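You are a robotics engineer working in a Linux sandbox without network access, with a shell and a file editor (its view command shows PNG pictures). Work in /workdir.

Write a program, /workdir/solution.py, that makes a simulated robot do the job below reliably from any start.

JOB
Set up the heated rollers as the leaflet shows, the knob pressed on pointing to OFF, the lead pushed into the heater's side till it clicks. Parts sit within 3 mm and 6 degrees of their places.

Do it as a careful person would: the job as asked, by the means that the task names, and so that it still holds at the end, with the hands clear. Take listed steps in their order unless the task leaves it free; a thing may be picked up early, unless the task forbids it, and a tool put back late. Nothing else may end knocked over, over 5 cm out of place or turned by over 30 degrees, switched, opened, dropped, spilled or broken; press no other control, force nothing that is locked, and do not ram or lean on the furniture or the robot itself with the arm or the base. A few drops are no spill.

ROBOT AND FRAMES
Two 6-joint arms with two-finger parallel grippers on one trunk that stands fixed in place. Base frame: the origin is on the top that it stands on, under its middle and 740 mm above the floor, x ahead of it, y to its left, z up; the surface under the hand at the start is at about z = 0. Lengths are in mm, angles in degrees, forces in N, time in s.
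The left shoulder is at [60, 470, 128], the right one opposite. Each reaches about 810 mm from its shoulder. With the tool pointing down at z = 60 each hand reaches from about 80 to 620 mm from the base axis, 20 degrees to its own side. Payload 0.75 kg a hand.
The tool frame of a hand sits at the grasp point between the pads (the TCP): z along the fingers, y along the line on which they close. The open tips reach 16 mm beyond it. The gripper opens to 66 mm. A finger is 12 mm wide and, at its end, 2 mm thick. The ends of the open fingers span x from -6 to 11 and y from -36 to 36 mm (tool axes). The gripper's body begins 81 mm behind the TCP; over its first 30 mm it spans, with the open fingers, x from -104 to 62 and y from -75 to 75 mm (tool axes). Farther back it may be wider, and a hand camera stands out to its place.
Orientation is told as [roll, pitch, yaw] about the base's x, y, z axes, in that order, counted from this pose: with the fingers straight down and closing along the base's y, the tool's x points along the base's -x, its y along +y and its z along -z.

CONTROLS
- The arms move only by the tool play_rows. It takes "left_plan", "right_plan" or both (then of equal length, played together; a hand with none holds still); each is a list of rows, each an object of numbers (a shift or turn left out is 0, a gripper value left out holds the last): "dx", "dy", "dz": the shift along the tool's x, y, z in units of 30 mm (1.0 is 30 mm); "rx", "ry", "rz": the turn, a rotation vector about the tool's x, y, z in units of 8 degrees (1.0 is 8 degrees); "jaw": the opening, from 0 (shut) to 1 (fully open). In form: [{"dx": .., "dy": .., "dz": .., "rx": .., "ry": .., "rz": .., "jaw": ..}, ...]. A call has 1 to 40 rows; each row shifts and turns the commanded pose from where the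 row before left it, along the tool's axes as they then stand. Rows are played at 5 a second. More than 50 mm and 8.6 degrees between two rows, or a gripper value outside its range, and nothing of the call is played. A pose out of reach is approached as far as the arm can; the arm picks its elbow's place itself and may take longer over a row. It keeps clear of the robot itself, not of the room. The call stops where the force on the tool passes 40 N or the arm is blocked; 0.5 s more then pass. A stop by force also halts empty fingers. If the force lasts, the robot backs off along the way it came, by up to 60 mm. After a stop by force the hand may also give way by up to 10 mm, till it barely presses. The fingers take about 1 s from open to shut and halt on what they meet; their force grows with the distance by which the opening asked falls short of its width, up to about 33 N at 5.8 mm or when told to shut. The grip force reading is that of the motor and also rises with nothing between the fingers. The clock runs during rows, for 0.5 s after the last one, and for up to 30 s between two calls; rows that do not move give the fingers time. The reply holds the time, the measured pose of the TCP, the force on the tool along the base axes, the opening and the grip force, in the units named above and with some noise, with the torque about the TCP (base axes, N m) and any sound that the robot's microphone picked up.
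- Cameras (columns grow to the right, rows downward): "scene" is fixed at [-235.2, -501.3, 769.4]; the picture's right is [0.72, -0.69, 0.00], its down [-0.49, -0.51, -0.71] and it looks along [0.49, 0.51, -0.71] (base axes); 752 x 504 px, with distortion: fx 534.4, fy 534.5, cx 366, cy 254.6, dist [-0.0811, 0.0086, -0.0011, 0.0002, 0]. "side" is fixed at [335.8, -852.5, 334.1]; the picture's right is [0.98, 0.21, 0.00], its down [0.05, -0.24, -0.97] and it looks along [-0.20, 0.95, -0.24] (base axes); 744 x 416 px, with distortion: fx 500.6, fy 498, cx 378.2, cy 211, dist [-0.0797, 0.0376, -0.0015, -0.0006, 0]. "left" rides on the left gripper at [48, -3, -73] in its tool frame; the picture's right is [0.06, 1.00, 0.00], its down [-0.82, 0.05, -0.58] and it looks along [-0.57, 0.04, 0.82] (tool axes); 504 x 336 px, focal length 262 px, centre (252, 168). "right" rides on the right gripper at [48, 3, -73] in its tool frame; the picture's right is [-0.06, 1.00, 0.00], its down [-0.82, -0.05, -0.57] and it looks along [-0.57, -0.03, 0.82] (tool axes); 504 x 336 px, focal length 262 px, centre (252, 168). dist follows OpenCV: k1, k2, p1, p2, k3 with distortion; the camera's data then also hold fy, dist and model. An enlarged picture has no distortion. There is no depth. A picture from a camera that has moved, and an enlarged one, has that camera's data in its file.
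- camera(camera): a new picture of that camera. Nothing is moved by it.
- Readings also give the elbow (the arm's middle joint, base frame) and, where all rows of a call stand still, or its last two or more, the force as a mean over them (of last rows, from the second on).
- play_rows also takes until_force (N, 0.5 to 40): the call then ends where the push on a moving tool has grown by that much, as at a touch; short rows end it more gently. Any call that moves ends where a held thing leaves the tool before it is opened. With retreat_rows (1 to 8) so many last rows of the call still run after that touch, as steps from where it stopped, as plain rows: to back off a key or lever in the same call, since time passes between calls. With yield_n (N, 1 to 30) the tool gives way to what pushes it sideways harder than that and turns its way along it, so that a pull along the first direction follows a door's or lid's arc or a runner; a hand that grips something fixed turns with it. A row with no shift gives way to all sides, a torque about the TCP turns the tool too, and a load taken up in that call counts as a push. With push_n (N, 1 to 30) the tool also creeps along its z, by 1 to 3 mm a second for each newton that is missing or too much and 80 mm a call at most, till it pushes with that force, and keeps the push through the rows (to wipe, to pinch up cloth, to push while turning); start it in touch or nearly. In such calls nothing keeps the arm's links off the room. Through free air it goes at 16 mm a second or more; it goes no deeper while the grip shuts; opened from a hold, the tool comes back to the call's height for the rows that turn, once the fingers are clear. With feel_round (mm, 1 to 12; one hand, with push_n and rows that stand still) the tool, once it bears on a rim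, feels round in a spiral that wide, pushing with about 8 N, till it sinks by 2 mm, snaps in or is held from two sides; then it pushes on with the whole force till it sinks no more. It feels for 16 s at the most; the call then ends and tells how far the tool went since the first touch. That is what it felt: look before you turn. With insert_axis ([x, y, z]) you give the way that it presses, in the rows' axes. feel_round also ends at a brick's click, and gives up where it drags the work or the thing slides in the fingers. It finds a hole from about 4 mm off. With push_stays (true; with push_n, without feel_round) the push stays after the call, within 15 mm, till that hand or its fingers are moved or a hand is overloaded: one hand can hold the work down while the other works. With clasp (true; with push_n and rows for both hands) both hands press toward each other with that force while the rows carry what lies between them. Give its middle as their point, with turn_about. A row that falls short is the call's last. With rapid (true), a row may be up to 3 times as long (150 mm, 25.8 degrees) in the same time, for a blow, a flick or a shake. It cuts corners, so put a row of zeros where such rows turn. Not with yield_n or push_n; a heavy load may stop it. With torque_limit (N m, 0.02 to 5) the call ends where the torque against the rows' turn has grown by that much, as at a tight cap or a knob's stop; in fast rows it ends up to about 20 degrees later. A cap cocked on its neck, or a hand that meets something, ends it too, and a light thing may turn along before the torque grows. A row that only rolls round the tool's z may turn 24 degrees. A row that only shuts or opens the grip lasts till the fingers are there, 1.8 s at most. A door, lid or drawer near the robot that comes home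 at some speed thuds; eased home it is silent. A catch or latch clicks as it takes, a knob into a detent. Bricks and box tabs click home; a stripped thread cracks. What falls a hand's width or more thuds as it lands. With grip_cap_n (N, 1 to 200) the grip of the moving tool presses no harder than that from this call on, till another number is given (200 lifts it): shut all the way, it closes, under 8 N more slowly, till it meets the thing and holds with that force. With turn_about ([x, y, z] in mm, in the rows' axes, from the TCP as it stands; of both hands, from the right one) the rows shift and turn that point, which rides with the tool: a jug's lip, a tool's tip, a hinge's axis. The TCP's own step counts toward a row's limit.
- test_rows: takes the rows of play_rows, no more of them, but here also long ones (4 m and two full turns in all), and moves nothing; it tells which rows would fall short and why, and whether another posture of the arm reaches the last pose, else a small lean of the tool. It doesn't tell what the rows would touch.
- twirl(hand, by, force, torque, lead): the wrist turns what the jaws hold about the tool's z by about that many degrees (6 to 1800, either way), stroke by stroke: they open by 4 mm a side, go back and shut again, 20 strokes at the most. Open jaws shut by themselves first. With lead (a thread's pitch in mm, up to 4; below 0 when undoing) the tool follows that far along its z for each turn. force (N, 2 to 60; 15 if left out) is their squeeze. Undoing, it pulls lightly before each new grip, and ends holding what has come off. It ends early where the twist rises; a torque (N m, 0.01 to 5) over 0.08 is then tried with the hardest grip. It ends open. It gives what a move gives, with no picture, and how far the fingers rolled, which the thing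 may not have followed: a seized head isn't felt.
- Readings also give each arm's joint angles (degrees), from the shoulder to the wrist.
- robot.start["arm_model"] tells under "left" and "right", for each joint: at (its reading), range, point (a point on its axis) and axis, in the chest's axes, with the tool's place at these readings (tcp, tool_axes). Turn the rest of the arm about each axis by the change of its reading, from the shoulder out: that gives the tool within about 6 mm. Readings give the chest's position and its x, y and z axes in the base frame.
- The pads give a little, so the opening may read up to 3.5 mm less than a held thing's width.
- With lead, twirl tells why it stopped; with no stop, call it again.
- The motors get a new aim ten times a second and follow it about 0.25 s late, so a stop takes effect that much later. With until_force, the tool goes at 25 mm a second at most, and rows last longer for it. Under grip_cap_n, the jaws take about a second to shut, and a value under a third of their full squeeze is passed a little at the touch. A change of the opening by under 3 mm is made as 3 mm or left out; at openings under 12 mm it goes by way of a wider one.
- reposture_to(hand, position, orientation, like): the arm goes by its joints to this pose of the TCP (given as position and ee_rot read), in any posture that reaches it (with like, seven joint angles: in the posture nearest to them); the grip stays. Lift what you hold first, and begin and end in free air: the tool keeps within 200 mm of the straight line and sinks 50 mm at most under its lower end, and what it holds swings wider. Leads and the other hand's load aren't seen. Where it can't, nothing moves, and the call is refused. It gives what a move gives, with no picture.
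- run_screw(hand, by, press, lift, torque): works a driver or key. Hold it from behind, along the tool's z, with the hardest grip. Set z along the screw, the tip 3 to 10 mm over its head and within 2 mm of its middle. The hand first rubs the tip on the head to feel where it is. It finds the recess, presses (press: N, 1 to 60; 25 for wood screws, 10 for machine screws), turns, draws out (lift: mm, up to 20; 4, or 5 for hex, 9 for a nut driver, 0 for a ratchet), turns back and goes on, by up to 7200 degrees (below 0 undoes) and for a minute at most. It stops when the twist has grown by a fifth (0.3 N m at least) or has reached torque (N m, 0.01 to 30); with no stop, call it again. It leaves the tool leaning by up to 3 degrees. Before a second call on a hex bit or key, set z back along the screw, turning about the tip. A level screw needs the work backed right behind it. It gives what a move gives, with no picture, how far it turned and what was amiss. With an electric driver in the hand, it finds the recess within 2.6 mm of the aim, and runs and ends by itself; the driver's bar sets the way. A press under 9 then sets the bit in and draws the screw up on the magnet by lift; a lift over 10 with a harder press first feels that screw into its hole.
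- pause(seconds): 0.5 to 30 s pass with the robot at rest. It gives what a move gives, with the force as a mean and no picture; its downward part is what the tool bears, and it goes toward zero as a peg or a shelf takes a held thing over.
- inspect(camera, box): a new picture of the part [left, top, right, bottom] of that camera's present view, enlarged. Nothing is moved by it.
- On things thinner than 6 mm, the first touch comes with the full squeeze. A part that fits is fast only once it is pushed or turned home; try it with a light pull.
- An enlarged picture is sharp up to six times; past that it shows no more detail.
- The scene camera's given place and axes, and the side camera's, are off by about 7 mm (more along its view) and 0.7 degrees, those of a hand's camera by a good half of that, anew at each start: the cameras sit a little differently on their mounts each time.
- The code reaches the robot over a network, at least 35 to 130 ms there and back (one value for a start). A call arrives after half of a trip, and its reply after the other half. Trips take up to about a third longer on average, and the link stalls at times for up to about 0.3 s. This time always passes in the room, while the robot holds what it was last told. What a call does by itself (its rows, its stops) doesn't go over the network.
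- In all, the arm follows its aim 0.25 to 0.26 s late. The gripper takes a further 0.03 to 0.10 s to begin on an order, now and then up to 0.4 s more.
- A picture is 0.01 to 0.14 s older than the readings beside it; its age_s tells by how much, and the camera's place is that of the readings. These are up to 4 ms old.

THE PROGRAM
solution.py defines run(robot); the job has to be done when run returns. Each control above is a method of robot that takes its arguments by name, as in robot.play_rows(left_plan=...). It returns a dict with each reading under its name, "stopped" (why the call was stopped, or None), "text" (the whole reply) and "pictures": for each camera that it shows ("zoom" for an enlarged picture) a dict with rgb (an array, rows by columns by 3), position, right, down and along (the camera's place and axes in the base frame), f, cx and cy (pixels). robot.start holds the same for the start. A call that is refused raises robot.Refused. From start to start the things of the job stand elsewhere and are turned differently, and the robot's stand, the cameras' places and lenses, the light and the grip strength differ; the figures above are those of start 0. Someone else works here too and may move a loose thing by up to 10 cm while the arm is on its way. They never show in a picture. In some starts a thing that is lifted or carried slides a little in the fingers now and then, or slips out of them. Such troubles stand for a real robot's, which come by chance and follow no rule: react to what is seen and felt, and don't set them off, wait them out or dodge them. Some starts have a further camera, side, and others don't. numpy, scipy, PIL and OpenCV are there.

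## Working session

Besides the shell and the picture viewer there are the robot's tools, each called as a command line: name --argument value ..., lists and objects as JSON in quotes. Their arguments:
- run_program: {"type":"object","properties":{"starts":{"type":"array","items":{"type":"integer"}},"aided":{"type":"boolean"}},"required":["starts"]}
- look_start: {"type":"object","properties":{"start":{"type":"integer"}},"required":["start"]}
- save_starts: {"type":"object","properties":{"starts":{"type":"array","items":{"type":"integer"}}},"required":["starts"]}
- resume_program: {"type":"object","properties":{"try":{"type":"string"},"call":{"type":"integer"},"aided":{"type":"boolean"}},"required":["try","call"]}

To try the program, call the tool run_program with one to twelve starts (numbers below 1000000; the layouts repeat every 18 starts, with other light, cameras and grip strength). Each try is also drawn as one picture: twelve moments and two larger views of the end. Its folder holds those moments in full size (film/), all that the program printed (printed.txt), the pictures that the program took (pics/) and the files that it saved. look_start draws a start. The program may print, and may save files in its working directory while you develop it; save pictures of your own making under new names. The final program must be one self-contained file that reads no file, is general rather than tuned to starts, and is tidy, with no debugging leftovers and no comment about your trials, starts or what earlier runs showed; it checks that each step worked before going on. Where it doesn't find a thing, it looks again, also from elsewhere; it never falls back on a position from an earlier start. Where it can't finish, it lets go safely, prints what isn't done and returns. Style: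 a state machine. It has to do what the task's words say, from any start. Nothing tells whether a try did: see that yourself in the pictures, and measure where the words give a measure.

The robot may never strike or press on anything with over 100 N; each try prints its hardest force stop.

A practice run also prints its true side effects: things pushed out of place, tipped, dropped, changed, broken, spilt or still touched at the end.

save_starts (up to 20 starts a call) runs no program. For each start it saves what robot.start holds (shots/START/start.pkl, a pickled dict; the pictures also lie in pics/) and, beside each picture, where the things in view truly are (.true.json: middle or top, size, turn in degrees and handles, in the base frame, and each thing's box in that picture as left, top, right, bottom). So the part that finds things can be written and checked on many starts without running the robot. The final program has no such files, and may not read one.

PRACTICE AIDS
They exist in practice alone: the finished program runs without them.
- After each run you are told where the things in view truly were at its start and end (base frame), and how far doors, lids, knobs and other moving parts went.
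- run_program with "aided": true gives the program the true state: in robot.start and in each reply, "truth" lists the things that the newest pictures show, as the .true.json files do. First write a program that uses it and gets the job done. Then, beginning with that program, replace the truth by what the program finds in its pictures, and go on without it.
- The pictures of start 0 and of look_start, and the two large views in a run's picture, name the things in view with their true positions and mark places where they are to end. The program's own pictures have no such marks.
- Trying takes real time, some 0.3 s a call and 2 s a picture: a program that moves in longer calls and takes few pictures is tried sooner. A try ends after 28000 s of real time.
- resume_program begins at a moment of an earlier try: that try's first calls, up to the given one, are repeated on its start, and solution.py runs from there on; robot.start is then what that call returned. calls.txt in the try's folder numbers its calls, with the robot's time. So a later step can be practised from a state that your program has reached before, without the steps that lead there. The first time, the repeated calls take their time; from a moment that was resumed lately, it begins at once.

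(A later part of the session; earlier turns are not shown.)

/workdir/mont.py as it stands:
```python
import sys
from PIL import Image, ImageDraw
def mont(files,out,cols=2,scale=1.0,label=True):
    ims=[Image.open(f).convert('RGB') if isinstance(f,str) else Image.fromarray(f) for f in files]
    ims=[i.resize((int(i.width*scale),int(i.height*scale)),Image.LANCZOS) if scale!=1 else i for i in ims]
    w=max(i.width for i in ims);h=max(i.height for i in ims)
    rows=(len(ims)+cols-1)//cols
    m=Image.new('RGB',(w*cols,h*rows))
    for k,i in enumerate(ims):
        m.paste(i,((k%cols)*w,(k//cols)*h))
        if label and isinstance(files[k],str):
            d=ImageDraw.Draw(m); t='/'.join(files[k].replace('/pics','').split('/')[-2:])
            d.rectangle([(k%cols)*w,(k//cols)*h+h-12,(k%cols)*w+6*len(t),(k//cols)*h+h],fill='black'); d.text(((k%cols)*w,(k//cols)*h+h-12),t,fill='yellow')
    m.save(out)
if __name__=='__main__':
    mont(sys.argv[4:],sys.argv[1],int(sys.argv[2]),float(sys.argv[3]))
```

```bash
cd /workdir && cat src/c_view.py src/d_arm.py
```

```text
# ---------------------------------------------------------------- measuring in pictures

# support: the share of the visible outline that was found; seen: the visible share of it.
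Fit = namedtuple("Fit", "frame information support seen count")


def channels(rgb):
    """Colour measures, scaled so that a step of 0.25 in any of them is a clear edge."""
    r, g, b = np.moveaxis(rgb, -1, 0)
    total = r + g + b + 30
    light, mauve = np.log(total), ((r + b) / 2 - g) / total
    return np.stack([4 * (r - g) / total, 5 * (b - g) / total, 4 * (g - r) / total,
                     4 * ((r + g) / 2 - b) / total, 12 * mauve - 0.3 * light,
                     25 * mauve - light, -light, 1.5 * light], -1)


class View:
    """A picture with its camera's pose and a mask of the pixels that are known to be hidden."""

    def __init__(self, picture, frame, balance):
        self.image = cv2.GaussianBlur(picture["rgb"].astype(np.float32), (0, 0), 0.6) * balance
        self.focal = picture["f"]
        self.centre = np.array([picture["cx"], picture["cy"]]) - 0.5
        self.frame = frame
        self.hidden = np.ones(self.image.shape[:2], np.uint8)
        self.hidden[3:-3, 3:-3] = 0

    def project(self, points):
        local = apply(inverse(self.frame), points)
        return local[..., :2] / np.maximum(local[..., 2:], 8) * self.focal + self.centre

    def sample(self, pixels):
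        return cv2.remap(self.image, pixels.astype(np.float32), None, cv2.INTER_LINEAR,
                         borderMode=cv2.BORDER_REPLICATE)

    def mask(self, bodies):
        """The hidden pixels if these convex bodies stand in the way as well."""
        hidden = self.hidden.copy()
        for points in bodies:
            paint(hidden, self.project(points))
        return hidden


def paint(mask, pixels):
    cv2.fillConvexPoly(mask, cv2.convexHull(np.round(pixels).astype(np.int32)), 1)


def is_clear(mask, pixels):
    index = np.clip(np.round(pixels).astype(int), 0, np.array(mask.shape[::-1]) - 1)
    return mask[index[..., 1], index[..., 0]] == 0


def outline(view, model, frame, hidden):
    """Points on the model's visible edges, their outward normals in the picture, their channels,
    and the share of the edges that nothing but the model itself hides."""
    corners = [view.project(apply(frame, shape.points)) for shape in model]
    alike = {channel: np.zeros_like(hidden) for channel in {shape.channel for shape in model}}
    for shape, pixels in zip(model, corners):
        paint(alike[shape.channel], pixels)
    nearer, rows = np.zeros_like(hidden), []
    for shape, pixels in zip(model, corners):
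        if shape.channel is not None:
            ring = cv2.convexHull(pixels.astype(np.float32), returnPoints=False).ravel()
            ring = np.r_[ring, ring[0]]
            sides = np.diff(pixels[ring], axis=0)
            along = np.r_[0, np.cumsum(length(sides))]
            count = int(np.clip(along[-1] / 3, 20, 400))
            place = np.interp((np.arange(count) + 0.5) / count * along[-1], along, np.arange(len(ring)))
            side = np.minimum(place.astype(int), len(sides) - 1)
            first, last = shape.points[ring[side]], shape.points[ring[side + 1]]
            points = first + (place - side)[:, None] * (last - first)
            normals = sides[side, ::-1] * (1, -1) / (length(sides[side])[:, None] + 1e-9)
            on_edge = view.project(apply(frame, points))
            free = is_clear(nearer, on_edge) & is_clear(alike[shape.channel], on_edge + 2 * normals)
            rows.append(np.c_[points, normals, np.full(count, shape.channel)][free])
        paint(nearer, pixels)
    rows = np.concatenate(rows)
    free = is_clear(hidden, view.project(apply(frame, rows[:, :3])))
    return rows[free, :3], rows[free, 3:5], rows[free, 5].astype(int), free.sum() / max(len(free), 1)


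def find_edges(view, pixels, normals, channel, reach):
    """The strongest fall of each channel along each normal, and whether it is a clear edge."""
    half = 4
    offsets = np.arange(-2 * reach - half, 2 * reach + half + 1) / 2
    colours = view.sample(pixels[:, None] + offsets[:, None] * normals[:, None])
    row = np.arange(len(pixels))
    level = channels(colours)[row, :, channel]
    fall = (level[:, :-2 * half] - level[:, 2 * half:]
            + level[:, 2:2 - 2 * half] - level[:, 2 * half - 2:-2]) / 2
    best = np.argmax(fall * (1 - 0.4 * (offsets[half:-half] / reach) ** 2), 1)
    across = colours[row[:, None], best[:, None] + np.arange(2 * half + 1)]
    across = across - across[:, -1:]
    inside = (across * across[:, :1]).sum(-1) / ((across[:, :1] ** 2).sum(-1) + 1e-6)
    shift = offsets[best] + (np.clip(inside, 0, 1).sum(1) - 0.5) / 2
    return pixels + shift[:, None] * normals, fall[row, best] > 0.2


def fit(view, model, frame, spread, reaches=(6, 4, 2, 2), pivot=None, screens=()):
    """Moves a model onto its edges in the view, by about spread along and about pivot's axes."""
    pivot = frame if pivot is None else pivot
    rest, hidden = inverse(pivot) @ frame, view.mask(screens)
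    change, nudges = np.zeros(6), np.r_[np.zeros((1, 6)), np.eye(6) * 1e-4]
    for reach in reaches:
        now = pivot @ twist(change) @ rest
        points, normals, channel, seen = outline(view, model, now, hidden)
        if len(points) < 8:
            return Fit(frame, np.zeros((6, 6)), 0.0, 0.0, 0)
        edges, clear = find_edges(view, view.project(apply(now, points)), normals, channel, reach)
        clear &= is_clear(hidden, edges)
        for _ in range(4):
            trials = view.project(apply(pivot @ twist(change + nudges) @ rest, points))
            miss = ((trials - edges) * normals).sum(-1)
            slope, miss = (miss[1:] - miss[0]) / 1e-4, miss[0]
            weighted = slope * clear / (1 + (miss / (0.4 * reach)) ** 2) ** 2
            information = weighted @ slope.T
            change -= np.linalg.solve(information + np.diag(spread ** -2.0),
                                      weighted @ miss + change / spread ** 2)
    found = clear & (abs(miss) < 1)
    return Fit(pivot @ twist(change) @ rest, information, found.mean(), seen, int(found.sum()))


# ---------------------------------------------------------------- the arm's geometry

UPPER_ARM, FOREARM, HAND = (59.55, 0, 300), 300, 199.75
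JOINT_AXES = np.array([UP, LEFT, LEFT, UP, LEFT, UP])
JOINT_STEPS = pose([(0, 0, 0), (0, 0, 0), UPPER_ARM, (0, 0, 0), (0, 0, FOREARM), (0, 0, HAND)])
# Weights in N that hang on the joints: the link, the weight and its place on that link.
WEIGHTS = [(1, 7.8, (30, 0, 150)), (2, 3.4, (0, 0, 100)), (3, 3.9, (0, 0, 250)),
           (4, 1.2, (0, 0, 45)), (5, 7.4, (-10, 0, -90))]
SOFTNESS = np.array([0.25, 0.145, 0.125, 0.35, 0.4, 0.5]) * DEG  # for each N m
OPEN = 66
PAD = np.array([3.5, 0, 9])  # the middle of the fingertips' pads in the tool's frame


def links(joints):
    """The frame of each link from the shoulder; the last one is the tool's."""
    frames = [np.eye(4)]
    for index in range(6):
        frames.append(frames[-1] @ JOINT_STEPS[index] @ turn(JOINT_AXES[index], joints[..., index]))
    return frames[1:]


def forward(joints):
    return links(joints)[-1]


def backward(tool):
    """The joint angles, elbow up, for a tool pose from the shoulder; stretched if out of reach."""
    wrist = tool[..., :3, 3] - HAND * tool[..., :3, 2]
    upper, kink = length(UPPER_ARM), np.arctan2(UPPER_ARM[0], UPPER_ARM[2])
    span = np.clip(length(wrist), 50, upper + FOREARM - 1e-3)
    swing = np.arctan2(wrist[..., 1], wrist[..., 0])
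    elbow = np.arccos((span ** 2 - upper ** 2 - FOREARM ** 2) / (2 * upper * FOREARM)) + kink
    shoulder = (np.arctan2(length(wrist[..., :2]), wrist[..., 2]) - kink
                - np.arccos((upper ** 2 + span ** 2 - FOREARM ** 2) / (2 * upper * span)))
    hand = turn(LEFT, -shoulder - elbow) @ turn(UP, -swing) @ tool
    return np.stack([swing, shoulder, elbow, np.arctan2(hand[..., 1, 2], hand[..., 0, 2]),
                     lean_of(hand), np.arctan2(hand[..., 2, 1], -hand[..., 2, 0])], -1)


def gravity_torques(joints):
    frames, torques = links(joints), np.zeros(joints.shape)
    for link, weight, place in WEIGHTS:
        centre = apply(frames[link], [place])[..., 0, :]
        for index in range(1, min(link, 4) + 1):
            moment = np.cross(centre - frames[index][..., :3, 3], -weight * UP) / 1000
            torques[..., index] += (moment * (frames[index][..., :3, :3] @ JOINT_AXES[index])).sum(-1)
    return torques


def trailing(joints, way):
    """How far the soft joints stay behind their aim when they last moved the given way."""
    torques = gravity_torques(joints)
    friction = np.array([0.17, 0.07, 0.4, 0.12, 0.17, 0.16]) + abs(torques) * (0, 0.1, 0, 0, 0, 0)
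    return way * friction * DEG - torques * SOFTNESS


def pressing(joints, force):
    """How far beyond their angles the joints must aim for the pads to press with this force."""
    frames = np.array(links(joints))
    levers = apply(frames[-1], [PAD]) - frames[:, :3, 3]
    return SOFTNESS * np.einsum("ji,jik,jk->j", np.cross(levers, force) / 1000, frames[:, :3, :3], JOINT_AXES)


def fingers(gap):
    wedge = np.array([(-1, 0, 15.5), (8.9, 0, 15.5), (8.9, 1.9, 15.5),
                      (-20.8, 5.5, -40), (-20.8, 25.6, -40), (20.2, 25.6, -40)])
    return [(wedge + LEFT * gap / 2) * (1, side, 1) for side in (-1, 1)]


def finger_screens(gap):
    """What the fingers and their carriages hide from the hand's camera, with a margin."""
    margin = block([-0.7] * 3, [0.7] * 3)
    carriage = block((-27, 5.5 + gap / 2, -62), (24, 80 + gap / 2, -38))
    return ([(wedge[:, None] + margin).reshape(-1, 3) for wedge in fingers(gap)]
            + [carriage * (1, side, 1) for side in (-1, 1)])


class Calibration:
    """Where the tool truly is for given joint readings, learnt from pictures of the heater.

    Its values are the shoulder's place, the joints' offsets, their give under load, and a
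    shift and turn of the tool.
    """

    SPREAD = np.r_[2000, 2000, 4, np.array([90, 2.5, 2.5, 2.5, 2.5, 2.5]) * DEG,
                   np.array([1e-3, 0.2, 0.4, 0.7, 0.7, 1e-3]) * DEG, leeway((1, 1, 3), 0.4)]

    def __init__(self, shoulder):
        self.nominal = np.r_[shoulder, np.zeros(18)]
        self.values = self.nominal.copy()
        self.sightings = []

    def tool(self, joints, values=None):
        values = self.values if values is None else values
        true = joints + values[..., 3:9] + values[..., 9:15] * gravity_torques(joints)
        return shifted(forward(true) @ twist(values[..., 15:]), values[..., :3])

    def joints(self, tool):
        true = backward(turn(UP, -self.values[3]) @ shifted(tool, -self.values[:3])
                        @ inverse(twist(self.values[15:])))
        true[..., 1:] -= self.values[4:9]
        joints = true
        for _ in range(2):
            joints = true - self.values[9:15] * gravity_torques(joints)
        return joints

    def learn(self, joints, tool, information):
        """Adds a sighting of the tool and fits anew, trusting those most that are like this one."""
        self.sightings.append((joints, inverse(tool), np.linalg.inv(information + np.diag(leeway(200, 60) ** -2))))
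        postures, undo, scatter = map(np.array, zip(*self.sightings))
        unlike = 1 + 4 * np.minimum(length((postures - joints) * (1, 1, 1, 1, 1, 0.5)), 1)
        weights = np.linalg.inv(scatter + np.diag(leeway(0.15, 0.04) ** 2) * unlike[:, None, None] ** 2)
        nudges = np.r_[np.zeros((1, 21)), np.eye(21) * 1e-4][:, None]
        for _ in range(12):
            miss = untwist(undo @ self.tool(postures, self.values + nudges))
            slope, miss = (miss[1:] - miss[0]) / 1e-4, miss[0]
            odd = np.einsum("vi,vij,vj->v", miss, weights, miss)
            weighted = np.einsum("pvi,vij,v->pvj", slope, weights, 1 / (1 + odd / (30 + 3 * np.median(odd))))
            step = np.linalg.solve(
                np.einsum("pvi,qvi->pq", weighted, slope) + np.diag(self.SPREAD ** -2),
                np.einsum("pvi,vi->p", weighted, miss) + (self.values - self.nominal) / self.SPREAD ** 2)
            self.values -= step
            if abs(step).max() < 0.01:
                break


# ---------------------------------------------------------------- moving an arm

FINGERS_DOWN = np.diag([-1.0, 1, -1])
READ_JOINTS = [0, 1, 3, 4, 5, 6]


class Setback(Exception):
    """A step did not work out; the job looks again and retries."""


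class Arm:
    """One arm with its camera. It aims beyond each wanted pose by what the joints will trail."""

    def __init__(self, robot, name):
        self.robot, self.name = robot, name
        self.side = 1 if name == "left" else -1
        self.signs = np.array([-self.side, 1, 1, -self.side, 1, -self.side])
        self.shoulder = np.add(robot.start["chest position"], robot.start["arm_model"][name]["point"][1])
        self.calibration = Calibration(self.shoulder)
        self.aim = None
        self.way, self.bias = np.zeros(6), np.zeros(6)
        self.balance = np.ones(3, np.float32)
        self.heard = ""
        self.read(robot.start)
        picture = robot.start["pictures"][name]
        axes = Rotation.from_matrix(np.c_[picture["right"], picture["down"], picture["along"]]).as_matrix()
        self.mount = inverse(forward(self.joints)) @ pose(picture["position"] - self.shoulder, axes)

    def read(self, reply):
        axes = Rotation.from_euler("xyz", reply[self.name + "_ee_rot"], degrees=True).as_matrix()
        self.joints = backward(pose(reply[self.name + "_position"] - self.shoulder, axes @ FINGERS_DOWN))
        self.gap = reply[self.name + "_finger_gap"]

    @property
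    def tool(self):
        return self.calibration.tool(self.joints)

    def picture(self):
        return self.robot.camera(camera=self.name)["pictures"][self.name]

    def view(self, picture=None, joints=None):
        tool = self.tool if joints is None else self.calibration.tool(joints)
        view = View(picture or self.picture(), tool @ self.mount, self.balance)
        view.hidden = view.mask(apply(tool, points) for points in finger_screens(self.gap))
        return view

    def adjust_camera(self, pictures):
        """Measures the camera's colour cast, and how it sits from the outline of the open fingers."""
        colours = np.concatenate([picture["rgb"][:100:4, ::4].reshape(-1, 3) for picture in pictures]) + 1.0
        colours = colours[colours.max(1) < 250]
        self.balance = np.median(colours.mean(1)[:, None] / colours, 0).clip(0.85, 1.18).astype(np.float32)
        model, fits = [Shape(wedge, DARK) for wedge in fingers(self.gap)], []
        for picture in pictures:
            view = View(picture, self.mount, self.balance)
            view.hidden[270:] = view.hidden[:, :70] = view.hidden[:, -70:] = 1
            for start in block((-2, -2.5, 0), (2, 2.5, 0)):
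                guess = self.mount @ pose(start) @ inverse(self.mount)
                fits.append(fit(view, model, guess, leeway(5, 0.3), (16, 10, 6, 4, 2, 2), self.mount))
        best = max(fits, key=lambda found: found.support)
        if best.support > 0.6:
            self.mount = inverse(best.frame) @ self.mount

    def learn(self, joints, view, found, heater):
        """Improves the calibration with a fit, about the camera, of the heater at a known pose."""
        axes, place = self.mount[:3, :3].T, self.mount[:3, 3]
        to_camera = np.block([[axes, axes @ np.cross(place, np.eye(3))], [np.zeros((3, 3)), axes]])
        self.calibration.learn(joints, heater @ inverse(found.frame) @ view.frame @ inverse(self.mount),
                               to_camera.T @ found.information @ to_camera)
        view.frame = self.calibration.tool(joints) @ self.mount

    def anchor(self):
        """Sets the aim to a known pose, so that later rows can be reckoned from it."""
        self.way[:] = self.bias[:] = 0
        joints = self.joints + trailing(self.joints, self.way)
        self.aim = forward(joints)
        angles = Rotation.from_matrix(self.aim[:3, :3] @ FINGERS_DOWN).as_euler("xyz", degrees=True)
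        try:
            self.read(self.robot.reposture_to(
                hand=self.name, position=(self.aim[:3, 3] + self.shoulder).tolist(),
                orientation=angles.tolist(), like=np.insert(joints * self.signs / DEG, 2, 0).tolist()))
        except self.robot.Refused:
            pass

    def play(self, rows, **options):
        for first in range(0, len(rows), 40):
            reply = self.robot.play_rows(**{self.name + "_plan": rows[first:first + 40]}, **options)
            self.read(reply)
            self.heard += reply["text"]
            if reply["stopped"]:
                self.way[:] = self.bias[:] = 0
                self.aim = forward(self.joints + trailing(self.joints, self.way))
                raise Setback(f"the {self.name} arm was stopped: {reply['stopped']}")

    def follow(self, path, free=True, force=np.zeros(3)):
        """Plays a row for each set of joint angles. In free air, what is missed corrects the aim."""
        rows, last = [], self.joints
        force = force @ rot(UP * self.calibration.values[3])
        for joints in path:
            moving = abs(joints - last) > 0.04 * DEG
            self.way = np.where(moving, np.sign(joints - last), self.way)
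            last = np.where(moving, joints, last)
            aim = forward(joints + trailing(joints, self.way) + self.bias + pressing(joints, force))
            step = untwist(inverse(self.aim) @ aim)
            count = int(max(length(step[:3]) / 48, length(step[3:]) / (8.4 * DEG))) + 1
            for share in np.arange(count) / count:
                row = np.r_[step[:3] @ rot(step[3:] * share) / 30, step[3:] / (8 * DEG)] / count
                rows.append(dict(zip(("dx", "dy", "dz", "rx", "ry", "rz"), row.tolist())))
            self.aim = aim
        self.play(rows + [{"dx": 0.0}])
        if free:
            self.bias = np.clip(self.bias + path[-1] - self.joints, -1.5 * DEG, 1.5 * DEG)

    def jaws(self, gap, **options):
        self.play([{"jaw": float(np.clip(gap / OPEN, 0, 1))}], **options)

    def line(self, start, end, pace):
        """Joint angles along a straight way, about pace mm a row and easing in and out."""
        shift = end[:3, 3] - start[:3, 3]
        angles = untwist(inverse(start) @ end)[3:]
        shares = eased(max(length(shift), 200 * length(angles)) / pace)[:, None]
        return self.calibration.joints(pose(start[:3, 3] + shares * shift, start[:3, :3] @ rot(shares * angles)))

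    def move(self, target, pace=15, free=True):
        self.follow(self.line(self.tool, target, pace), free)

    def travel(self, target, height, pace=28):
        """Rises to the height, swings round at no less than that and comes down to the target."""
        start = self.tool
        above, over = (at_height(frame, max(height, frame[2, 3])) for frame in (start, target))
        first, last = self.calibration.joints(np.array([above, over]))
        swing = self.calibration.tool(np.linspace(first, last, 21))
        steps = untwist(inverse(swing[:-1]) @ swing[1:])
        shares = eased(20 * max(length(steps[:, :3]).max(), 260 * length(steps[:, 3:]).max()) / pace)
        swing = at_height(self.calibration.tool(first + shares[:, None] * (last - first)),
                          above[2, 3] + shares * (over[2, 3] - above[2, 3]))
        self.bias /= 2
        self.follow(np.r_[self.line(start, above, 0.7 * pace), self.calibration.joints(swing),
                          self.line(over, target, 0.6 * pace)])

    def settle(self, target, point, tolerance):
        """Corrects in small steps till a point that rides on the tool is within the tolerance."""
        for _ in range(5):
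            miss = (apply(target, [point]) - apply(self.tool, [point]))[0]
            if length(miss / tolerance) < 1:
                break
            self.move(target, 3)

    def posture(self, swing, radius, height, yaw, tilt):
        """A tool pose told from the shoulder, in degrees toward the middle of the table."""
        nominal = (turn(UP, -self.side * swing * DEG) @ pose((radius, 0, height - self.shoulder[2]))
                   @ pointing(-self.side * yaw * DEG, tilt * DEG))
        return self.calibration.tool(backward(nominal))


def eased(rows):
    """Shares of a way for at least so many rows, the first and last ones shorter."""
    time = np.linspace(0, 1, int(rows) + 2)[1:]
    return time - 0.5 * np.sin(2 * np.pi * time) / (2 * np.pi)
```

```bash
cd /workdir && cat src/e_find.py src/f_plan.py
```

```text
# ---------------------------------------------------------------- finding things in a view

ON_TABLE = leeway((10, 10, 1.5), (0.5, 0.5, 20))


def ground(view, height, step, extent=480):
    """The view as seen from above on a level plane: its points, channels and visible cells."""
    ticks = np.arange(-extent, extent, step)
    points = np.stack(np.meshgrid(ticks + view.frame[0, 3], ticks + view.frame[1, 3], height), -1)[:, :, 0]
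    pixels = view.project(points)
    return points, channels(view.sample(pixels)), is_clear(view.hidden, pixels)


def has_colour(levels, colour):
    pink, purple, teal, yellow = np.moveaxis(levels[..., :4], -1, 0)
    if colour == PINK:
        return (pink > 0.35) & (pink > purple) & (purple > 0)
    if colour == PURPLE:
        return (purple > 0.45) & (purple > pink) & (pink > 0)
    if colour == TEAL:
        return (teal > 0.3) & (abs(purple) < 0.4)
    return (yellow > 0.6) & (pink < 0.65)


def ring_mean(image, inner, outer):
    """The mean of the image over a ring round each cell; the radii are in cells."""
    ticks = np.arange(-int(outer), int(outer) + 1)
    radius = np.hypot(*np.meshgrid(ticks, ticks))
    kernel = ((radius >= inner) & (radius <= outer)).astype(np.float32)
    return cv2.filter2D(image.astype(np.float32), -1, kernel / kernel.sum())


def find_heater(view):
    """The heater's pose as fitted in a view whose own pose is only roughly known, or None."""
    step, half = 4, 24
    points, levels, clear = ground(view, TRAY_TOP, step)
    discs = np.dstack([ring_mean(has_colour(levels, colour) & clear, 0, DISC_RADIUS[colour] / step)
                       for colour in POSTS])
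    guesses = []
    for yaw in np.arange(0, 360, 6) * DEG:
        pattern = np.zeros((2 * half + 1, 2 * half + 1, 3), np.float32)
        for colour, places in POSTS.items():
            cells = np.round(np.subtract(places, TRAY) @ rot(UP * yaw)[:2, :2].T / step).astype(int) + half
            pattern[cells[:, 1], cells[:, 0], colour] = 1
        _, score, _, (column, row) = cv2.minMaxLoc(cv2.matchTemplate(discs, pattern, cv2.TM_CCORR))
        guesses.append((score, flat(*points[row + half, column + half, :2], 0, yaw) @ inverse(flat(*TRAY))))
    guesses.sort(key=lambda guess: -guess[0])
    for score, frame in guesses[:3]:
        if score > 2:
            found = fit(view, HEATER, frame, leeway(30, 6), (8, 6, 4, 3, 2, 2), view.frame)
            if found.support > 0.65 and found.count > 160:
                return found
    return None


def spots(view, kind, floor=0.0):
    """Places where a part of this kind may stand, the likeliest first."""
    step = 2
    height, disc, inner, outer = kind.spot
    points, levels, clear = ground(view, floor + height, step, 400)

    def within(image):
        return ring_mean(image, 0, disc / step)

    def around(image):
        return ring_mean(image, inner / step, outer / step)

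    if kind is LEAD:
        grey = (abs(levels[..., :4]).max(-1) < 0.2) & clear
        score = (within(levels[..., DARK]) - around(levels[..., DARK])) * (within(grey) > 0.9)
    elif kind is CUP:
        score = (within(levels[..., DARK]) - around(levels[..., DARK])) * (around(has_colour(levels, YELLOW)) > 0.6)
    elif kind.colour == MAUVE:
        mauve = np.clip(np.minimum(levels[..., PINK], levels[..., PURPLE]), 0, 0.2) * clear
        mauve *= levels[..., :2].max(-1) < 0.65
        score = 5 * (within(mauve) - around(mauve))
    else:
        coloured = has_colour(levels, kind.colour) & clear
        score = (around(coloured) - within(coloured)) * (around(coloured) > 0.6)
    peaks = (score > 0.25) & (score == cv2.dilate(score, np.ones((15, 15))))
    return points[peaks][np.argsort(-score[peaks])[:5], :2]


def fit_standing(view, kind, place, floor=0.0):
    """The best fit of an upright part near a place, whichever way it is turned."""
    yaws = np.arange(0, kind.period or 0.01, (8 if kind is COVER else 20) * DEG)
    rough = [fit(view, kind.model, flat(*place, floor, yaw), ON_TABLE, (8 if kind is COVER else 5, 3, 2)) for yaw in yaws]
    best = max(rough, key=lambda found: found.support).frame
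    return fit(view, kind.model, flat(*best[:2, 3], floor, yaw_of(best)), ON_TABLE, (3, 2, 2))


def is_convincing(kind, found):
    if kind is COVER:
        return found.support > 0.55 and found.seen > 0.25 and found.count > 50
    return found.support > 0.72 and found.seen > 0.6 and found.count > 20


# ---------------------------------------------------------------- choosing arm and grip

YAWS = np.arange(0, 360, 15) * DEG
TILTS = np.array([0, 8, 15, 22, 28, 34, 40]) * DEG
PICK_PLAY, RELEASE_PLAY = 16, 7  # by how much the jaws are wider than the part
RELAY_COST = 9

# An upright prism with rounded corners; its side toward -x leans back by slope.
Obstacle = namedtuple("Obstacle", "frame half radius top slope", defaults=[0.0])
# grip is the tool's pose in the part's frame, goal the part's pose when it is let go.
Move = namedtuple("Move", "cost arm grip goal")


@dataclass(eq=False)
class Part:
    kind: Kind
    frame: np.ndarray
    seat: int = None

    def obstacle(self):
        top = self.body()[:, 2].max()
        if self.kind is COVER:
            return Obstacle(self.frame, (COVER.radius,) * 2, 0, top - 20)
        return Obstacle(self.frame, (0, 0), self.kind.radius, top)

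    def body(self, margin=0.0):
        """The corners of its convex hull, grown by the margin."""
        points = np.concatenate([shape.points for shape in self.kind.model])
        outward = points - UP * self.kind.height / 2
        return apply(self.frame, points + margin * outward / abs(outward).max(0))


def hand_points(gap):
    """Points on the fingers, the gripper's body, its cameras and the wrist."""
    finger = [(3.5 + share * (6 + 0.36 * back), side * (gap / 2 + outer * (2 + 0.43 * back)), 16 - back)
              for back in (0, 9, 18, 27, 40, 55) for share in (-1, 0, 1) for side in (-1, 1) for outer in (0, 1)]
    rail = [(x, y, -79) for x in (-27, 27) for y in np.linspace(-75, 75, 7)]
    cameras = [(x, y, z) for x, z in ((45, -72), (65, -72), (65, -92), (-60, -92), (-86, -92), (-112, -92))
               for y in (-18, 0, 18)]
    return np.r_[finger, rail, cameras, lathe([(38, -130), (35, -200)], sides=8)]


def clearance(points, obstacles):
    """The least distance of each set of points from the obstacles."""
    least = np.inf
    for frame, half, radius, top, slope in obstacles:
        local = apply(inverse(flat(*frame[:2, 3], 0, yaw_of(frame))), points)
        local[..., 0] -= slope * local[..., 2]
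        beside = length(np.maximum(abs(local[..., :2]) - half, 0)) - radius
        least = np.minimum(least, np.maximum(beside, local[..., 2] - top).min(-1))
    return least


def strain(joints):
    """A cost that grows toward the joints' limits and the stretched arm."""
    degrees = joints / DEG
    room = np.minimum(degrees - (-135, -80, 21, -110, 14, -168), (135, 66, 165, 110, 121, 168) - degrees)
    cost = ((np.maximum(22 - room, 0) / 11) ** 2).sum(-1) + abs(degrees[..., 5]) / 150 + abs(degrees[..., 3]) / 60
    return np.where(room.min(-1) > 0, cost, np.inf)


def pose_cost(arm, tools, gap, lifted, obstacles):
    """The cost of working at these tool poses and of coming down to them from a height."""
    cost = np.maximum(strain(arm.calibration.joints(tools)),
                      strain(arm.calibration.joints(at_height(tools, lifted))))
    usable = np.isfinite(cost)
    room = clearance(apply(tools[usable], hand_points(gap)), obstacles)
    cost[usable] += np.where(room > 0.5, (np.maximum(14 - room, 0) / 5) ** 2 + np.maximum(4 - room, 0) * 5, np.inf)
    return cost


def grips(kind):
    """Tool poses in a part's frame by yaw and tilt, and what each costs in itself."""
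    tools = pose(UP * kind.grip_height) @ pointing(YAWS[:, None], TILTS) @ pose(-PAD)
    degrees = np.broadcast_to(TILTS / DEG, tools.shape[:2])
    if kind is LEAD:
        return tools, np.where(YAWS[:, None] == 0, ((degrees - 34) / 10) ** 2, np.inf)
    return tools, (degrees / 20) ** 2 + np.maximum(degrees - 28, 0) / 3


def carry_height(kind, grip, ceiling):
    """The tool's height with the part above all things; the lead stays low, as it trails a cord."""
    return grip[..., 2, 3] + (30 if kind is LEAD else ceiling + 13)


def best_move(arm, kind, start, goal, obstacles, ceiling):
    """The cheapest way for this arm to take a part from one pose to another in one grip."""
    tools, cost = grips(kind)
    lifted = carry_height(kind, tools, ceiling)
    pick = cost + pose_cost(arm, start @ tools, kind.width + PICK_PLAY, lifted, obstacles)
    place = pose_cost(arm, goal @ tools, kind.width + RELEASE_PLAY, lifted, obstacles)
    turned = YAWS - YAWS[:, None]
    same = abs(wrap(turned, kind.period or YAWS[1])) < 1e-6
    total = np.where(same[..., None], pick[:, None] + place, np.inf)
    first, second, tilt = np.unravel_index(np.argmin(total), total.shape)
    return Move(total.min(), arm, tools[first, tilt], goal @ turn(UP, turned[first, second]))


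def best_relay(arms, kind, start, goal, obstacles, ceiling, places):
    """The first of two moves by way of a free place, with the cost of both."""
    best = Move(np.inf, None, None, None)
    for place in places:
        for yaw in np.arange(0, kind.period or 0.01, np.pi / 3):
            stop = flat(*place, 0, yaw)
            first, second = (min((best_move(arm, kind, a, b, obstacles, ceiling) for arm in arms), key=cost_of)
                             for a, b in ((start, stop), (stop, goal)))
            best = min(best, first._replace(cost=first.cost + second.cost + RELAY_COST), key=cost_of)
    return best


def cost_of(move):
    return move.cost
```

```bash
cd /workdir && cat src/g_job.py; cat dev.py dev2.py dv.py
```

```text
# ---------------------------------------------------------------- the job

# Postures as swing, radius, height, yaw and tilt; see Arm.posture.
PARKED = (5, 240, 260, 0, 0)
SURVEY = [(15, 220, 300, 0, -15), (25, 360, 300, 45, -15), (45, 290, 300, 45, -15), (65, 290, 300, 90, -15),
          (85, 220, 300, 0, -15), (55, 360, 300, -45, -15), (60, 400, 260, 0, 10)]
IN_HAND = leeway((5, 1.5, 5), (2, 6, 2))
MAX_SETBACKS = 14


class Job:
    """The state machine. Each state is a method that returns the next one, or None at the end."""

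    def __init__(self, robot):
        self.robot = robot
        self.arms = [Arm(robot, "left"), Arm(robot, "right")]
        self.arm = self.arms[1]
        self.heater = np.eye(4)
        self.parts = []
        self.survey_views = []
        self.part = self.seat = self.move = None
        self.held = None  # the gripped part's pose in the tool's frame
        self.setbacks = 0

    def run(self):
        state = self.survey
        while state:
            try:
                state = state()
            except (Setback, self.robot.Refused) as setback:
                print(f"Setback: {setback}")
                self.setbacks += 1
                state = self.recover if self.setbacks < MAX_SETBACKS + 3 else None
        undone = [kind.name for kind in KINDS for _ in self.open_seats(kind)]
        print("Not done: " + ", ".join(undone) if undone else "All parts are in their places.")

    # ---- what is known

    def loose(self, kind):
        return [part for part in self.parts if part.kind is kind and part.seat is None]

    def open_seats(self, kind):
        taken = [part.seat for part in self.parts if part.kind is kind]
        return [seat for seat in range(len(SEATS[kind])) if seat not in taken]

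    def missing(self):
        return [kind for kind in KINDS if len(self.loose(kind)) < len(self.open_seats(kind))]

    def base(self):
        """The robot's base frame, from where its shoulders were found."""
        left, right = (arm.calibration.values[:2] for arm in self.arms)
        middle = (self.arms[0].shoulder + self.arms[1].shoulder) / 2
        return flat(*(left + right) / 2, 0, np.arctan2(*(right - left) * (1, -1))) @ flat(*-middle[:2])

    def fixtures(self):
        """The heater, the space of the leaflet behind it, the robot's mast and its arms' feet."""
        return [Obstacle(self.heater, BODY_HALF, 0, BODY_TOP - 8),
                Obstacle(self.heater @ flat(*TRAY), (90, 90), 0, TRAY_TOP),
                Obstacle(self.heater @ flat(365, 60), (200, 290), 0, 275, 0.62),
                Obstacle(self.base(), (0, 0), 48, 130),
                Obstacle(self.base() @ flat(-10, 0), (0, 0), 38, 900),
                *(Obstacle(flat(*arm.calibration.values[:2]), (0, 0), 80, 180) for arm in self.arms)]

    def obstacles(self, without=None):
        posts = [Obstacle(self.heater @ flat(*place), (0, 0), POST_RADIUS[colour], POST_TOP)
                 for colour in POSTS for place in POSTS[colour]]
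        return self.fixtures() + posts + [part.obstacle() for part in self.parts if part is not without]

    def ceiling(self):
        """The height of the tallest thing that stands on the table."""
        standing = [part for part in self.parts if self.held is None or part is not self.part]
        return max([COVER.height] + [part.body()[:, 2].max() for part in standing])

    def in_work_area(self, place):
        x, y, _ = apply(inverse(self.base()), [(*place, 0)])[0]
        return -30 < x < 660 and abs(y) < 560

    def free_places(self, part):
        """A few bare places on the table between the arms, the roomiest first."""
        grid = np.stack(np.meshgrid(np.arange(120, 400, 15), np.arange(-130, 131, 15), 0), -1).reshape(-1, 3)
        places = apply(self.base(), grid)
        room = clearance(places[:, None] - 99 * UP, self.obstacles(part)) - part.kind.radius
        patches = places[:, None] + lathe([(r, 0) for r in (7, 15, 24)], sides=40)
        bare = np.zeros(len(places), bool)
        for view in self.survey_views:
            pixels = view.project(patches)
            light = channels(view.sample(pixels))[..., LIGHT]
            bare |= (is_clear(view.hidden, pixels).all(1) & (np.ptp(light, axis=1) < 0.4)
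                     & (length(places - view.frame[:3, 3]) < 500))
        reach = np.max([length(places - arm.calibration.values[:3]) for arm in self.arms], 0)
        merit = np.where(bare & (room > 15), np.minimum(room, 50) - np.maximum(reach - 560, 0) / 3, -np.inf)
        chosen = []
        while len(chosen) < 4 and np.isfinite(merit.max()):
            chosen.append(places[np.argmax(merit), :2])
            merit[length(places[:, :2] - chosen[-1]) < 50] = -np.inf
        return chosen

    # ---- looking

    def screens(self, view, target=None):
        """The bodies that may hide the target, a part or else the heater, in this view."""
        if target is None:
            return [part.body(1.2) for part in self.parts if part.kind is not COVER]
        eye = view.frame[:2, 3]
        return [part.body(1.2) for part in self.parts if part.kind is not COVER
                and length(part.frame[:2, 3] - eye) < length(target.frame[:2, 3] - eye)]

    def sight_heater(self, view):
        """Corrects the arm's calibration, and the view's pose, if enough of the heater shows."""
        found = fit(view, HEATER, self.heater, leeway(5, 1), (8, 5, 3, 2, 2), view.frame, self.screens(view))
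        if found.support > 0.55 and found.count > 60:
            self.arm.learn(self.arm.joints, view, found, self.heater)
            return True
        return False

    def discover(self, views):
        """Adds the missing parts that these views show, the best seen ones first."""
        sightings = []
        for view in views:
            for kind in self.missing():
                for place in spots(view, kind):
                    if self.in_work_area(place) and self.is_vacant(kind, place):
                        found = fit_standing(view, kind, place)
                        if is_convincing(kind, found):
                            sightings.append((found.support ** 3 * found.count, Part(kind, found.frame)))
        for _, part in sorted(sightings, key=lambda sighting: -sighting[0]):
            if part.kind in self.missing() and self.is_vacant(part.kind, part.frame[:2, 3]):
                part.frame = flat(*part.frame[:2, 3], 0, yaw_of(part.frame))
                self.parts.append(part)

    def is_vacant(self, kind, place):
        taken = self.fixtures()[:1] + [part.obstacle() for part in self.parts if part.kind is kind]
        return clearance(np.array([(*place, -99)]), taken) > 8

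    def look(self):
        """Takes a picture with the empty hand and updates the loose parts; returns those it saw."""
        view, confirmed = self.arm.view(), []
        self.sight_heater(view)
        for part in [part for part in self.parts if part.seat is None]:
            if length(part.frame[:3, 3] - view.frame[:3, 3]) > 400:
                continue
            found = fit(view, part.kind.model, part.frame, ON_TABLE, (10, 6, 3, 2, 2), None, self.screens(view, part))
            if is_convincing(part.kind, found):
                part.frame = flat(*found.frame[:2, 3], part.frame[2, 3], yaw_of(found.frame))
                confirmed.append(part)
            elif found.seen > 0.8 and found.support < 0.25 and part is self.part:
                self.parts.remove(part)
        self.discover([view])
        return confirmed

    def look_at_held(self):
        """Measures the part in the fingers, and the heater beyond it."""
        arm, part = self.arm, self.part
        view, tool = arm.view(), arm.tool
        found = fit(view, part.kind.model, tool @ self.held, IN_HAND, (12, 8, 5, 3, 2, 2), tool @ pose(PAD))
        if arm.gap < part.kind.width - 8:
            raise Setback(f"the {part.kind.name} is not in the fingers")
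        if found.support > 0.45:
            self.held = inverse(tool) @ found.frame
        part.frame = tool @ self.held
        return self.sight_heater(view)

    def vantage(self, over):
        """A pose near this one from which the camera sees much of the heater past the held part."""
        arm, best = self.arm, (-np.inf, over)
        for ahead in range(-120, 61, 20):
            tool = shifted(over, ahead * np.cross(over[:3, 1], UP))
            joints = arm.calibration.joints(tool)
            if clearance(apply(tool, hand_points(arm.gap)), self.fixtures()) > 10:
                view = arm.view(self.robot.start["pictures"][arm.name], joints)
                self.part.frame = tool @ self.held
                count = len(outline(view, HEATER, self.heater, view.mask(self.screens(view)))[0])
                merit = min(count, 300) - abs(ahead) - 20 * strain(joints)
                best = max(best, (merit, tool), key=lambda option: option[0])
        return best[1]

    # ---- moving

    def go(self, target):
        """Takes the empty hand to a pose, over the top of everything."""
        self.arm.travel(target, self.ceiling() + 35)

    def use(self, arm):
        if arm is not self.arm:
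            self.go(self.arm.posture(*PARKED))
            self.arm = arm

    def tool_for(self, frame):
        return frame @ inverse(self.held)

    # ---- states

    def survey(self):
        """Each arm looks over the table and is calibrated on the heater."""
        for arm in self.arms:
            arm.anchor()
        for arm in self.arms:
            self.use(arm)
            shots = []
            for posture in SURVEY:
                self.go(arm.posture(*posture))
                shots.append((arm.picture(), arm.joints))
            arm.adjust_camera([picture for picture, _ in shots])
            for picture, joints in shots[::-1]:
                view = arm.view(picture, joints)
                found = find_heater(view)
                if found:
                    arm.learn(joints, view, found, self.heater)
            if not arm.calibration.sightings:
                raise Setback(f"the {arm.name} camera did not find the heater")
            for tool in self.heater_views(arm):
                self.go(tool)
                shots.append((arm.picture(), arm.joints))
                view = arm.view(*shots[-1])
                found = find_heater(view)
                if found:
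                    arm.learn(arm.joints, view, found, self.heater)
            self.survey_views += [arm.view(*shot) for shot in shots]
        self.discover(self.survey_views)
        return self.search if self.missing() else self.choose

    def heater_views(self, arm):
        """Three differently turned poses from which the camera looks at the tray."""
        tray = apply(self.heater, [(*TRAY, TRAY_TOP)])[0]
        heading = np.arctan2(*(tray - arm.calibration.values[:3])[1::-1])
        tilts = np.arange(0, 50, 5) * DEG
        for roll, distance in ((-65, 170), (65, 170), (0, 140)):
            tools = pose(tray) @ pointing(heading, tilts) @ turn(UP, roll * DEG) @ pose((25, 0, -distance))
            tools = at_height(tools, np.maximum(tools[:, 2, 3], self.ceiling() + 60))
            cost = strain(arm.calibration.joints(tools)) + 3 * tilts
            cost[clearance(apply(tools, hand_points(OPEN)), self.fixtures()) < 35] = np.inf
            if np.isfinite(cost.min()):
                yield tools[np.argmin(cost)]

    def search(self):
        """Looks over the table again for the parts whose places are not known."""
        for arm in sorted(self.arms, key=lambda arm: arm is not self.arm):
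            for posture in SURVEY[::-1]:
                if self.missing():
                    self.use(arm)
                    arm.jaws(OPEN)
                    self.go(arm.posture(*posture))
                    self.look()
        return self.choose

    def choose(self):
        """Picks the next part in the leaflet's order, with its seat, arm and grip."""
        kind = next((kind for kind in KINDS if self.open_seats(kind)), None)
        if kind is None:
            return self.finish
        parts, seats = self.loose(kind), self.open_seats(kind)
        if not parts:
            raise Setback(f"no {kind.name} was found")
        moves = {(part, seat): self.best_way(part, seat) for part in parts for seat in seats}
        order = min(permutations(seats, len(parts)),
                    key=lambda order: sum(min(moves[pair].cost, 99) for pair in zip(parts, order)))
        pairs = [pair for pair in zip(parts, order) if np.isfinite(moves[pair].cost)]
        if not pairs:
            raise Setback(f"no grip reaches the {kind.name}")
        self.part, self.seat = min(pairs, key=lambda pair: (pair[0] is not self.part,
                                                            -moves[pair].arm.side * pair[1]))
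        self.move = moves[self.part, self.seat]
        if self.move.goal[2, 3] < 1:
            self.seat = None
        return self.approach

    def best_way(self, part, seat):
        goal = self.heater @ SEATS[part.kind][seat]
        obstacles = [o for o in self.obstacles(part) if o.top != POST_TOP or length(o.frame[:2, 3] - goal[:2, 3]) > 1]
        way = part.kind, part.frame, goal, obstacles, self.ceiling()
        move = min((best_move(arm, *way) for arm in self.arms), key=cost_of)
        if move.cost > RELAY_COST:
            move = min(move, best_relay(self.arms, *way, self.free_places(part)), key=cost_of)
        return move

    def approach(self):
        """Comes up to the part along the fingers, measuring it from afar and from close by."""
        self.use(self.move.arm)
        arm, part, planned = self.arm, self.part, self.part.frame
        arm.jaws(OPEN)
        grasp = planned @ self.move.grip
        near = part.kind.height - part.kind.grip_height + 28
        far = max((self.ceiling() + 35 - grasp[2, 3]) / -grasp[2, 2], near + 50)
        for back in (far, near):
            target = part.frame @ self.move.grip @ pose(-back * UP)
            self.go(target) if back == far else arm.move(target)
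            if part not in self.look():
                if part in self.parts:
                    self.parts.remove(part)
                return self.search
            if not part.kind.period:
                part.frame = pose(part.frame[:3, 3], planned[:3, :3])
            if length(untwist(inverse(planned) @ part.frame) * (1, 1, 1, 0, 0, 50)) > 8:
                return self.choose
        return self.grip

    def grip(self):
        """Closes the fingers on the part and lifts it."""
        arm, part = self.arm, self.part
        grasp = part.frame @ self.move.grip
        arm.jaws(part.kind.width + PICK_PLAY)
        arm.move(grasp @ pose(-6 * UP), 10)
        arm.move(grasp, 3)
        arm.settle(grasp, PAD, (1.2, 1.2, 1.2))
        tool = arm.tool
        arm.jaws(part.kind.width + 3)
        arm.jaws(0)
        self.held = inverse(tool) @ part.frame
        if abs(arm.gap + 1.5 - part.kind.width) > 4.5:
            raise Setback(f"the fingers closed to {arm.gap} mm on the {part.kind.name}")
        arm.move(shifted(grasp, 12 * UP), 5)
        self.look_at_held()
        return self.carry

    def carry(self):
        """Brings the part over its goal."""
        height = carry_height(self.part.kind, inverse(self.held), self.ceiling())
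        over = at_height(self.tool_for(self.move.goal @ pose(2.5 * ENTRY[self.part.kind])), height)
        if self.seat is not None:
            self.arm.travel(self.vantage(over), height)
            self.look_at_held()
        self.arm.travel(over, height)
        return self.insert if self.seat is not None else self.set_down

    def set_down(self):
        """Stands the part on the table, for the other hand or another grip."""
        self.arm.move(self.tool_for(shifted(self.move.goal, 14 * UP)))
        self.look_at_held()
        self.arm.move(self.tool_for(shifted(self.move.goal, 4 * UP)), 4)
        self.arm.move(self.tool_for(shifted(self.move.goal, -1 * UP)), 2, free=False)
        return self.release

    def insert(self):
        """Lines the part up just outside its seat and slides it in."""
        arm, kind, goal = self.arm, self.part.kind, self.move.goal
        depth = length(ENTRY[kind])
        out = goal[:3, :3] @ ENTRY[kind] / depth

        def at(distance):
            return self.tool_for(shifted(goal, distance * out))

        def distance():
            return ((arm.tool @ self.held)[:3, 3] - goal[:3, 3]) @ out

        for attempt in range(3):
            arm.move(at(depth + 12), 10)
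            self.look_at_held()
            arm.move(at(depth + 7), 3)
            arm.move(at(depth + 3), 2)
            arm.settle(at(depth + 3), self.held[:3, 3], 0.45 + 1.5 * abs(out))
            arm.heard = ""
            if kind in (KNOB, LEAD):
                arm.move(at(depth - 5), 2, free=False)
                for force in (5, 10, 15, 20, 25, 30, 35):
                    arm.follow(arm.line(arm.tool, at(max(distance() - 3, -1)), 1), False, -force * out)
                    if "click" in arm.heard:
                        return self.release
                return self.release
            arm.move(at(max(depth - 10, -1)), 2.5, free=False)
            if distance() < depth - 5.5:
                arm.move(at(-1), 6, free=False)
                if distance() < 3:
                    return self.release
        raise Setback(f"the {kind.name} does not go into its seat")

    def release(self):
        """Lets go and draws the fingers back along themselves."""
        arm, part = self.arm, self.part
        part.frame = arm.tool @ self.held
        arm.follow([arm.joints], False)
        arm.jaws(part.kind.width + RELEASE_PLAY)
        self.held = None
        arm.move(arm.tool @ pose(-75 * UP), 12)
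        arm.jaws(OPEN)
        return self.check

    def check(self):
        """Measures the part where it was left."""
        part, goal = self.part, self.move.goal
        view = self.arm.view()
        self.sight_heater(view)
        found = fit(view, part.kind.model, goal, leeway(4, (1, 1, 10)), (8, 5, 3, 2, 2), None, self.screens(view, part))
        part.frame, part.seat = goal, self.seat
        return self.choose

    def recover(self):
        return None

    def finish(self):
        self.go(self.arm.posture(*PARKED))
        return None


def run(robot):
    Job(robot).run()


# ================================================================ development logging
import pickle as _pickle, traceback as _tb
_LOG = []
class _Proxy:
    def __init__(s, r): s._r = r; s.start = r.start; s.Refused = r.Refused; s.n = 0; s.truth = r.start.get('truth'); s.time = 0
    def __getattr__(s, name):
        def call(**k):
            try: rep = getattr(s._r, name)(**k)
            except s._r.Refused as e:
                _LOG.append(dict(k='refused', name=name, args=k, text=str(e))); raise
            if s.time > 1300: raise RuntimeError("dev time guard")
            s.n += 1; s.truth = rep.get('truth', s.truth); s.time = rep.get('time', s.time)
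            _LOG.append(dict(k='call', n=s.n, name=name, args=k, reply=rep)); return rep
        return call
_follow = Arm.follow
def _f(s, path, free=True, *a, **k):
    q0, b0 = s.joints.copy(), s.bias.copy()
    try: return _follow(s, path, free, *a, **k)
    finally: _LOG.append(dict(k='follow', n=s.robot.n, arm=s.name, q0=q0, path=np.array(path), q=s.joints.copy(), way=s.way.copy(), bias=b0, aim=backward(s.aim), free=free, tool=s.tool, want=s.calibration.tool(path[-1])))
Arm.follow = _f
def _wrap(fn):
    def run(robot):
        try: fn(_Proxy(robot))
        except Exception: print(_tb.format_exc()[-900:])
        finally: _pickle.dump((robot.start, _LOG), open('log.pkl', 'wb'))
    return run
_TXT=[]; _J=[None]
def _f1(x): return '['+' '.join('%.1f'%v for v in np.ravel(x))+']'
def _tw(T): return _f1(untwist(T)/np.r_[1,1,1,DEG,DEG,DEG])
def _say(*a):
    r=_J[0].robot; _TXT.append('%d %.0f '%(r.n,r.time)+' '.join(map(str,a))); open('log.txt','a').write(_TXT[-1]+'\n')
_TN={'large roller':'large heated roller','medium roller':'medium heated roller','small roller':'small heated roller','pin cup':'pin cup','knob':'heat knob','cover':'clear cover','lead':'lead connector'}
def _truth(j,kind,frame):
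    T=j.robot.truth
    if not T: return ''
    H=[t for t in j.robot.start['truth'] if t['name']=='roller heater'][0]; H=np.array(H['centre'])*[1,1,0]
    c=apply(frame,[(6*(kind is LEAD),0,kind.height/2)])[0]; T=[t for t in T if t['name']==_TN[kind.name]]
    if not T: return 'T?'
    t=min(T,key=lambda t:length(t['centre']-H-c))
    return 'T-me %s tilt %s yaw %.0f'%(_f1(t['centre']-H-c),t.get('tilt'),wrap(t.get('yaw',0)*DEG+np.pi/2-yaw_of(frame),kind.period or .001)/DEG)
_fit=fit
def fit(view,model,frame,spread,reaches=(6,4,2,2),pivot=None,screens=()):
    import sys
    f=_fit(view,model,frame,spread,reaches,pivot,screens); who=sys._getframe(1).f_code.co_name; j=_J[0]
    if who not in('<listcomp>','fit_standing','adjust_camera','<genexpr>') and j:
        kind=next((k for k in KINDS if k.model is model),None)
        _LOG.append(dict(k='fit',n=j.robot.n,who=who,kind=kind and kind.name,cam=view.frame.copy(),frame=frame,out=tuple(f),spread=spread,reaches=reaches,pivot=pivot,screens=[np.float32(s[::3]) for s in screens],tool=j.arm.tool,gap=j.arm.gap,balance=j.arm.balance,arm=j.arm.name,mount=j.arm.mount))
        if kind is None:
            t=j.arm.tool; _say('   ',who,'sup %.2f n %d'%(f.support,f.count),'at tool',_tw(inverse(pose(t[:3,3]))@f.frame@inverse(frame)@pose(t[:3,3])))
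        elif who!='look' or (j.part and frame is j.part.frame): _say('   ',who,kind.name,'sup %.2f seen %.2f'%(f.support,f.seen),_tw(inverse(pose(frame[:3,3]))@f.frame@inverse(frame)@pose(frame[:3,3])),_truth(j,kind,f.frame))
    return f
def _state(name):
    fn=getattr(Job,name)
    def g(s):
        _J[0]=s; _say(name.upper())
        _LOG.append(dict(k='state',n=s.robot.n,name=name,snap=_snap(s)))
        r=fn(s)
        if name=='survey': _say('found',len(s.parts),'missing',[k.name for k in s.missing()])
        if name=='choose' and s.move: _say('  ',s.part.kind.name,_f1(s.part.frame[:3,3]),'seat',s.seat,s.move.arm.name,'cost %.1f tilt %.0f'%(s.move.cost,180-lean_of(s.move.grip)/DEG),'q',_f1(s.move.arm.calibration.joints(s.move.goal@s.move.grip)/DEG))
        if name=='check': _say('   RESULT',s.part.kind.name,s.part.seat,_truth(s,s.part.kind,s.move.goal))
        return r
    setattr(Job,name,g)
def _snap(s):
    import copy
    return copy.deepcopy(dict(heater=s.heater,parts=[(KINDS.index(p.kind),p.frame,p.seat) for p in s.parts],arm=s.arms.index(s.arm),arms=[dict(aim=a.aim,way=a.way,bias=a.bias,mount=a.mount,balance=a.balance) for a in s.arms],cal=[(a.calibration.values,a.calibration.sightings) for a in s.arms]))
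for _n in 'survey search choose approach grip carry set_down insert press release check recover finish inspect'.split():
    if hasattr(Job,_n): _state(_n)
_follow2=Arm.follow
def _f2(s,path,free=True,*a,**k):
    try: return _follow2(s,path,free,*a,**k)
    finally:
        j=_J[0]; r=[e for e in _LOG[-4:] if e['k']=='call'][-1]['reply']
        if j.held is not None:
            P=s.tool@j.held; W=s.calibration.tool(path[-1])@j.held
            _say('      mv' if free else '      push','to goal',_f1(P[:3,3]-j.move.goal[:3,3]),'lag',_f1(P[:3,3]-W[:3,3]),*([] if free else ['rot',_f1(untwist(P@inverse(W))[3:]/DEG),'F',_f1(r[s.name+'_wrist_force']),_f1(a[0]) if a else '']))
Arm.follow=_f2
_play=Arm.play
def _p(s,rows,**k):
    try: return _play(s,rows,**k)
    finally:
        r=_LOG[-1].get('reply',{})
        extra=[l for l in r.get('text','').split('\n') if not l.startswith(('time','left_','right_','chest','left joints','right joints'))]
        if extra or r.get('stopped'): _say('      HEARD',extra,r.get('stopped'))
        if rows[0].get('jaw')==0: _say('      gap',s.gap,r.get(s.name+'_finger_force'))
Arm.play=_p
run=_wrap(run)
import pickle, numpy as np, cv2, sys
from lib import *
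from mont import mont
np.set_printoptions(precision=2,suppress=True,linewidth=200)
def draw(v,items,scale=2,crop=None,gain=1.0,mask=False):
    im=np.clip(v.image*gain,0,255).astype(np.uint8)
    if mask:
        e=cv2.morphologyEx(v.hidden,cv2.MORPH_GRADIENT,np.ones((2,2),np.uint8))>0; im[e]=(0,120,255)
    im=cv2.resize(im,None,fx=scale,fy=scale,interpolation=cv2.INTER_CUBIC)
    for it in items:
        model,frame=it[:2]
        pts,n,ch,_=outline(v,model,frame,v.mask(it[2] if len(it)>2 else ()))
        if not len(pts): continue
        px=v.project(apply(frame,pts)); e,ok=find_edges(v,px,n,ch,2); ok&=length(e-px)<1
        for u,o in zip(px,ok):
            x,y=np.round((u+.5)*scale-.5).astype(int); im[y:y+1+(scale>1),x:x+1+(scale>1)]=(0,255,0) if o else (255,0,0)
    if crop: im=im[crop[1]*scale:crop[3]*scale,crop[0]*scale:crop[2]*scale]
    return im
def read_pose(r,h): return pose(r[h+'_position'],Rotation.from_euler('xyz',r[h+'_ee_rot'],degrees=True).as_matrix()@np.diag([-1.,1,-1]))
def cam_pose(p): return pose(p['position'],Rotation.from_matrix(np.c_[p['right'],p['down'],p['along']]).as_matrix())
NAMES={'large heated roller':'large roller','medium heated roller':'medium roller','small heated roller':'small roller','pin cup':'pin cup','heat knob':'knob','clear cover':'cover','lead connector':'lead'}
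class Fake:
    def __init__(s,st): s.start=st
def load(run): return pickle.load(open(f'runs/{run}/log.pkl','rb'))
def shots(L):
    last=None
    for e in L:
        if e['k']!='call': continue
        if 'time' in e['reply']: last=e['reply']
        if e['name']=='camera': h=e['args']['camera']; yield h,e['reply']['pictures'][h],last,e
def layout(s):
    import json,glob; T={}
    for f in glob.glob(f'shots/{s%18}/pics/*.true.json'):
        for t in json.load(open(f))['things']: T[t['name'],tuple(t['centre'])]=t
    return list(T.values())
```

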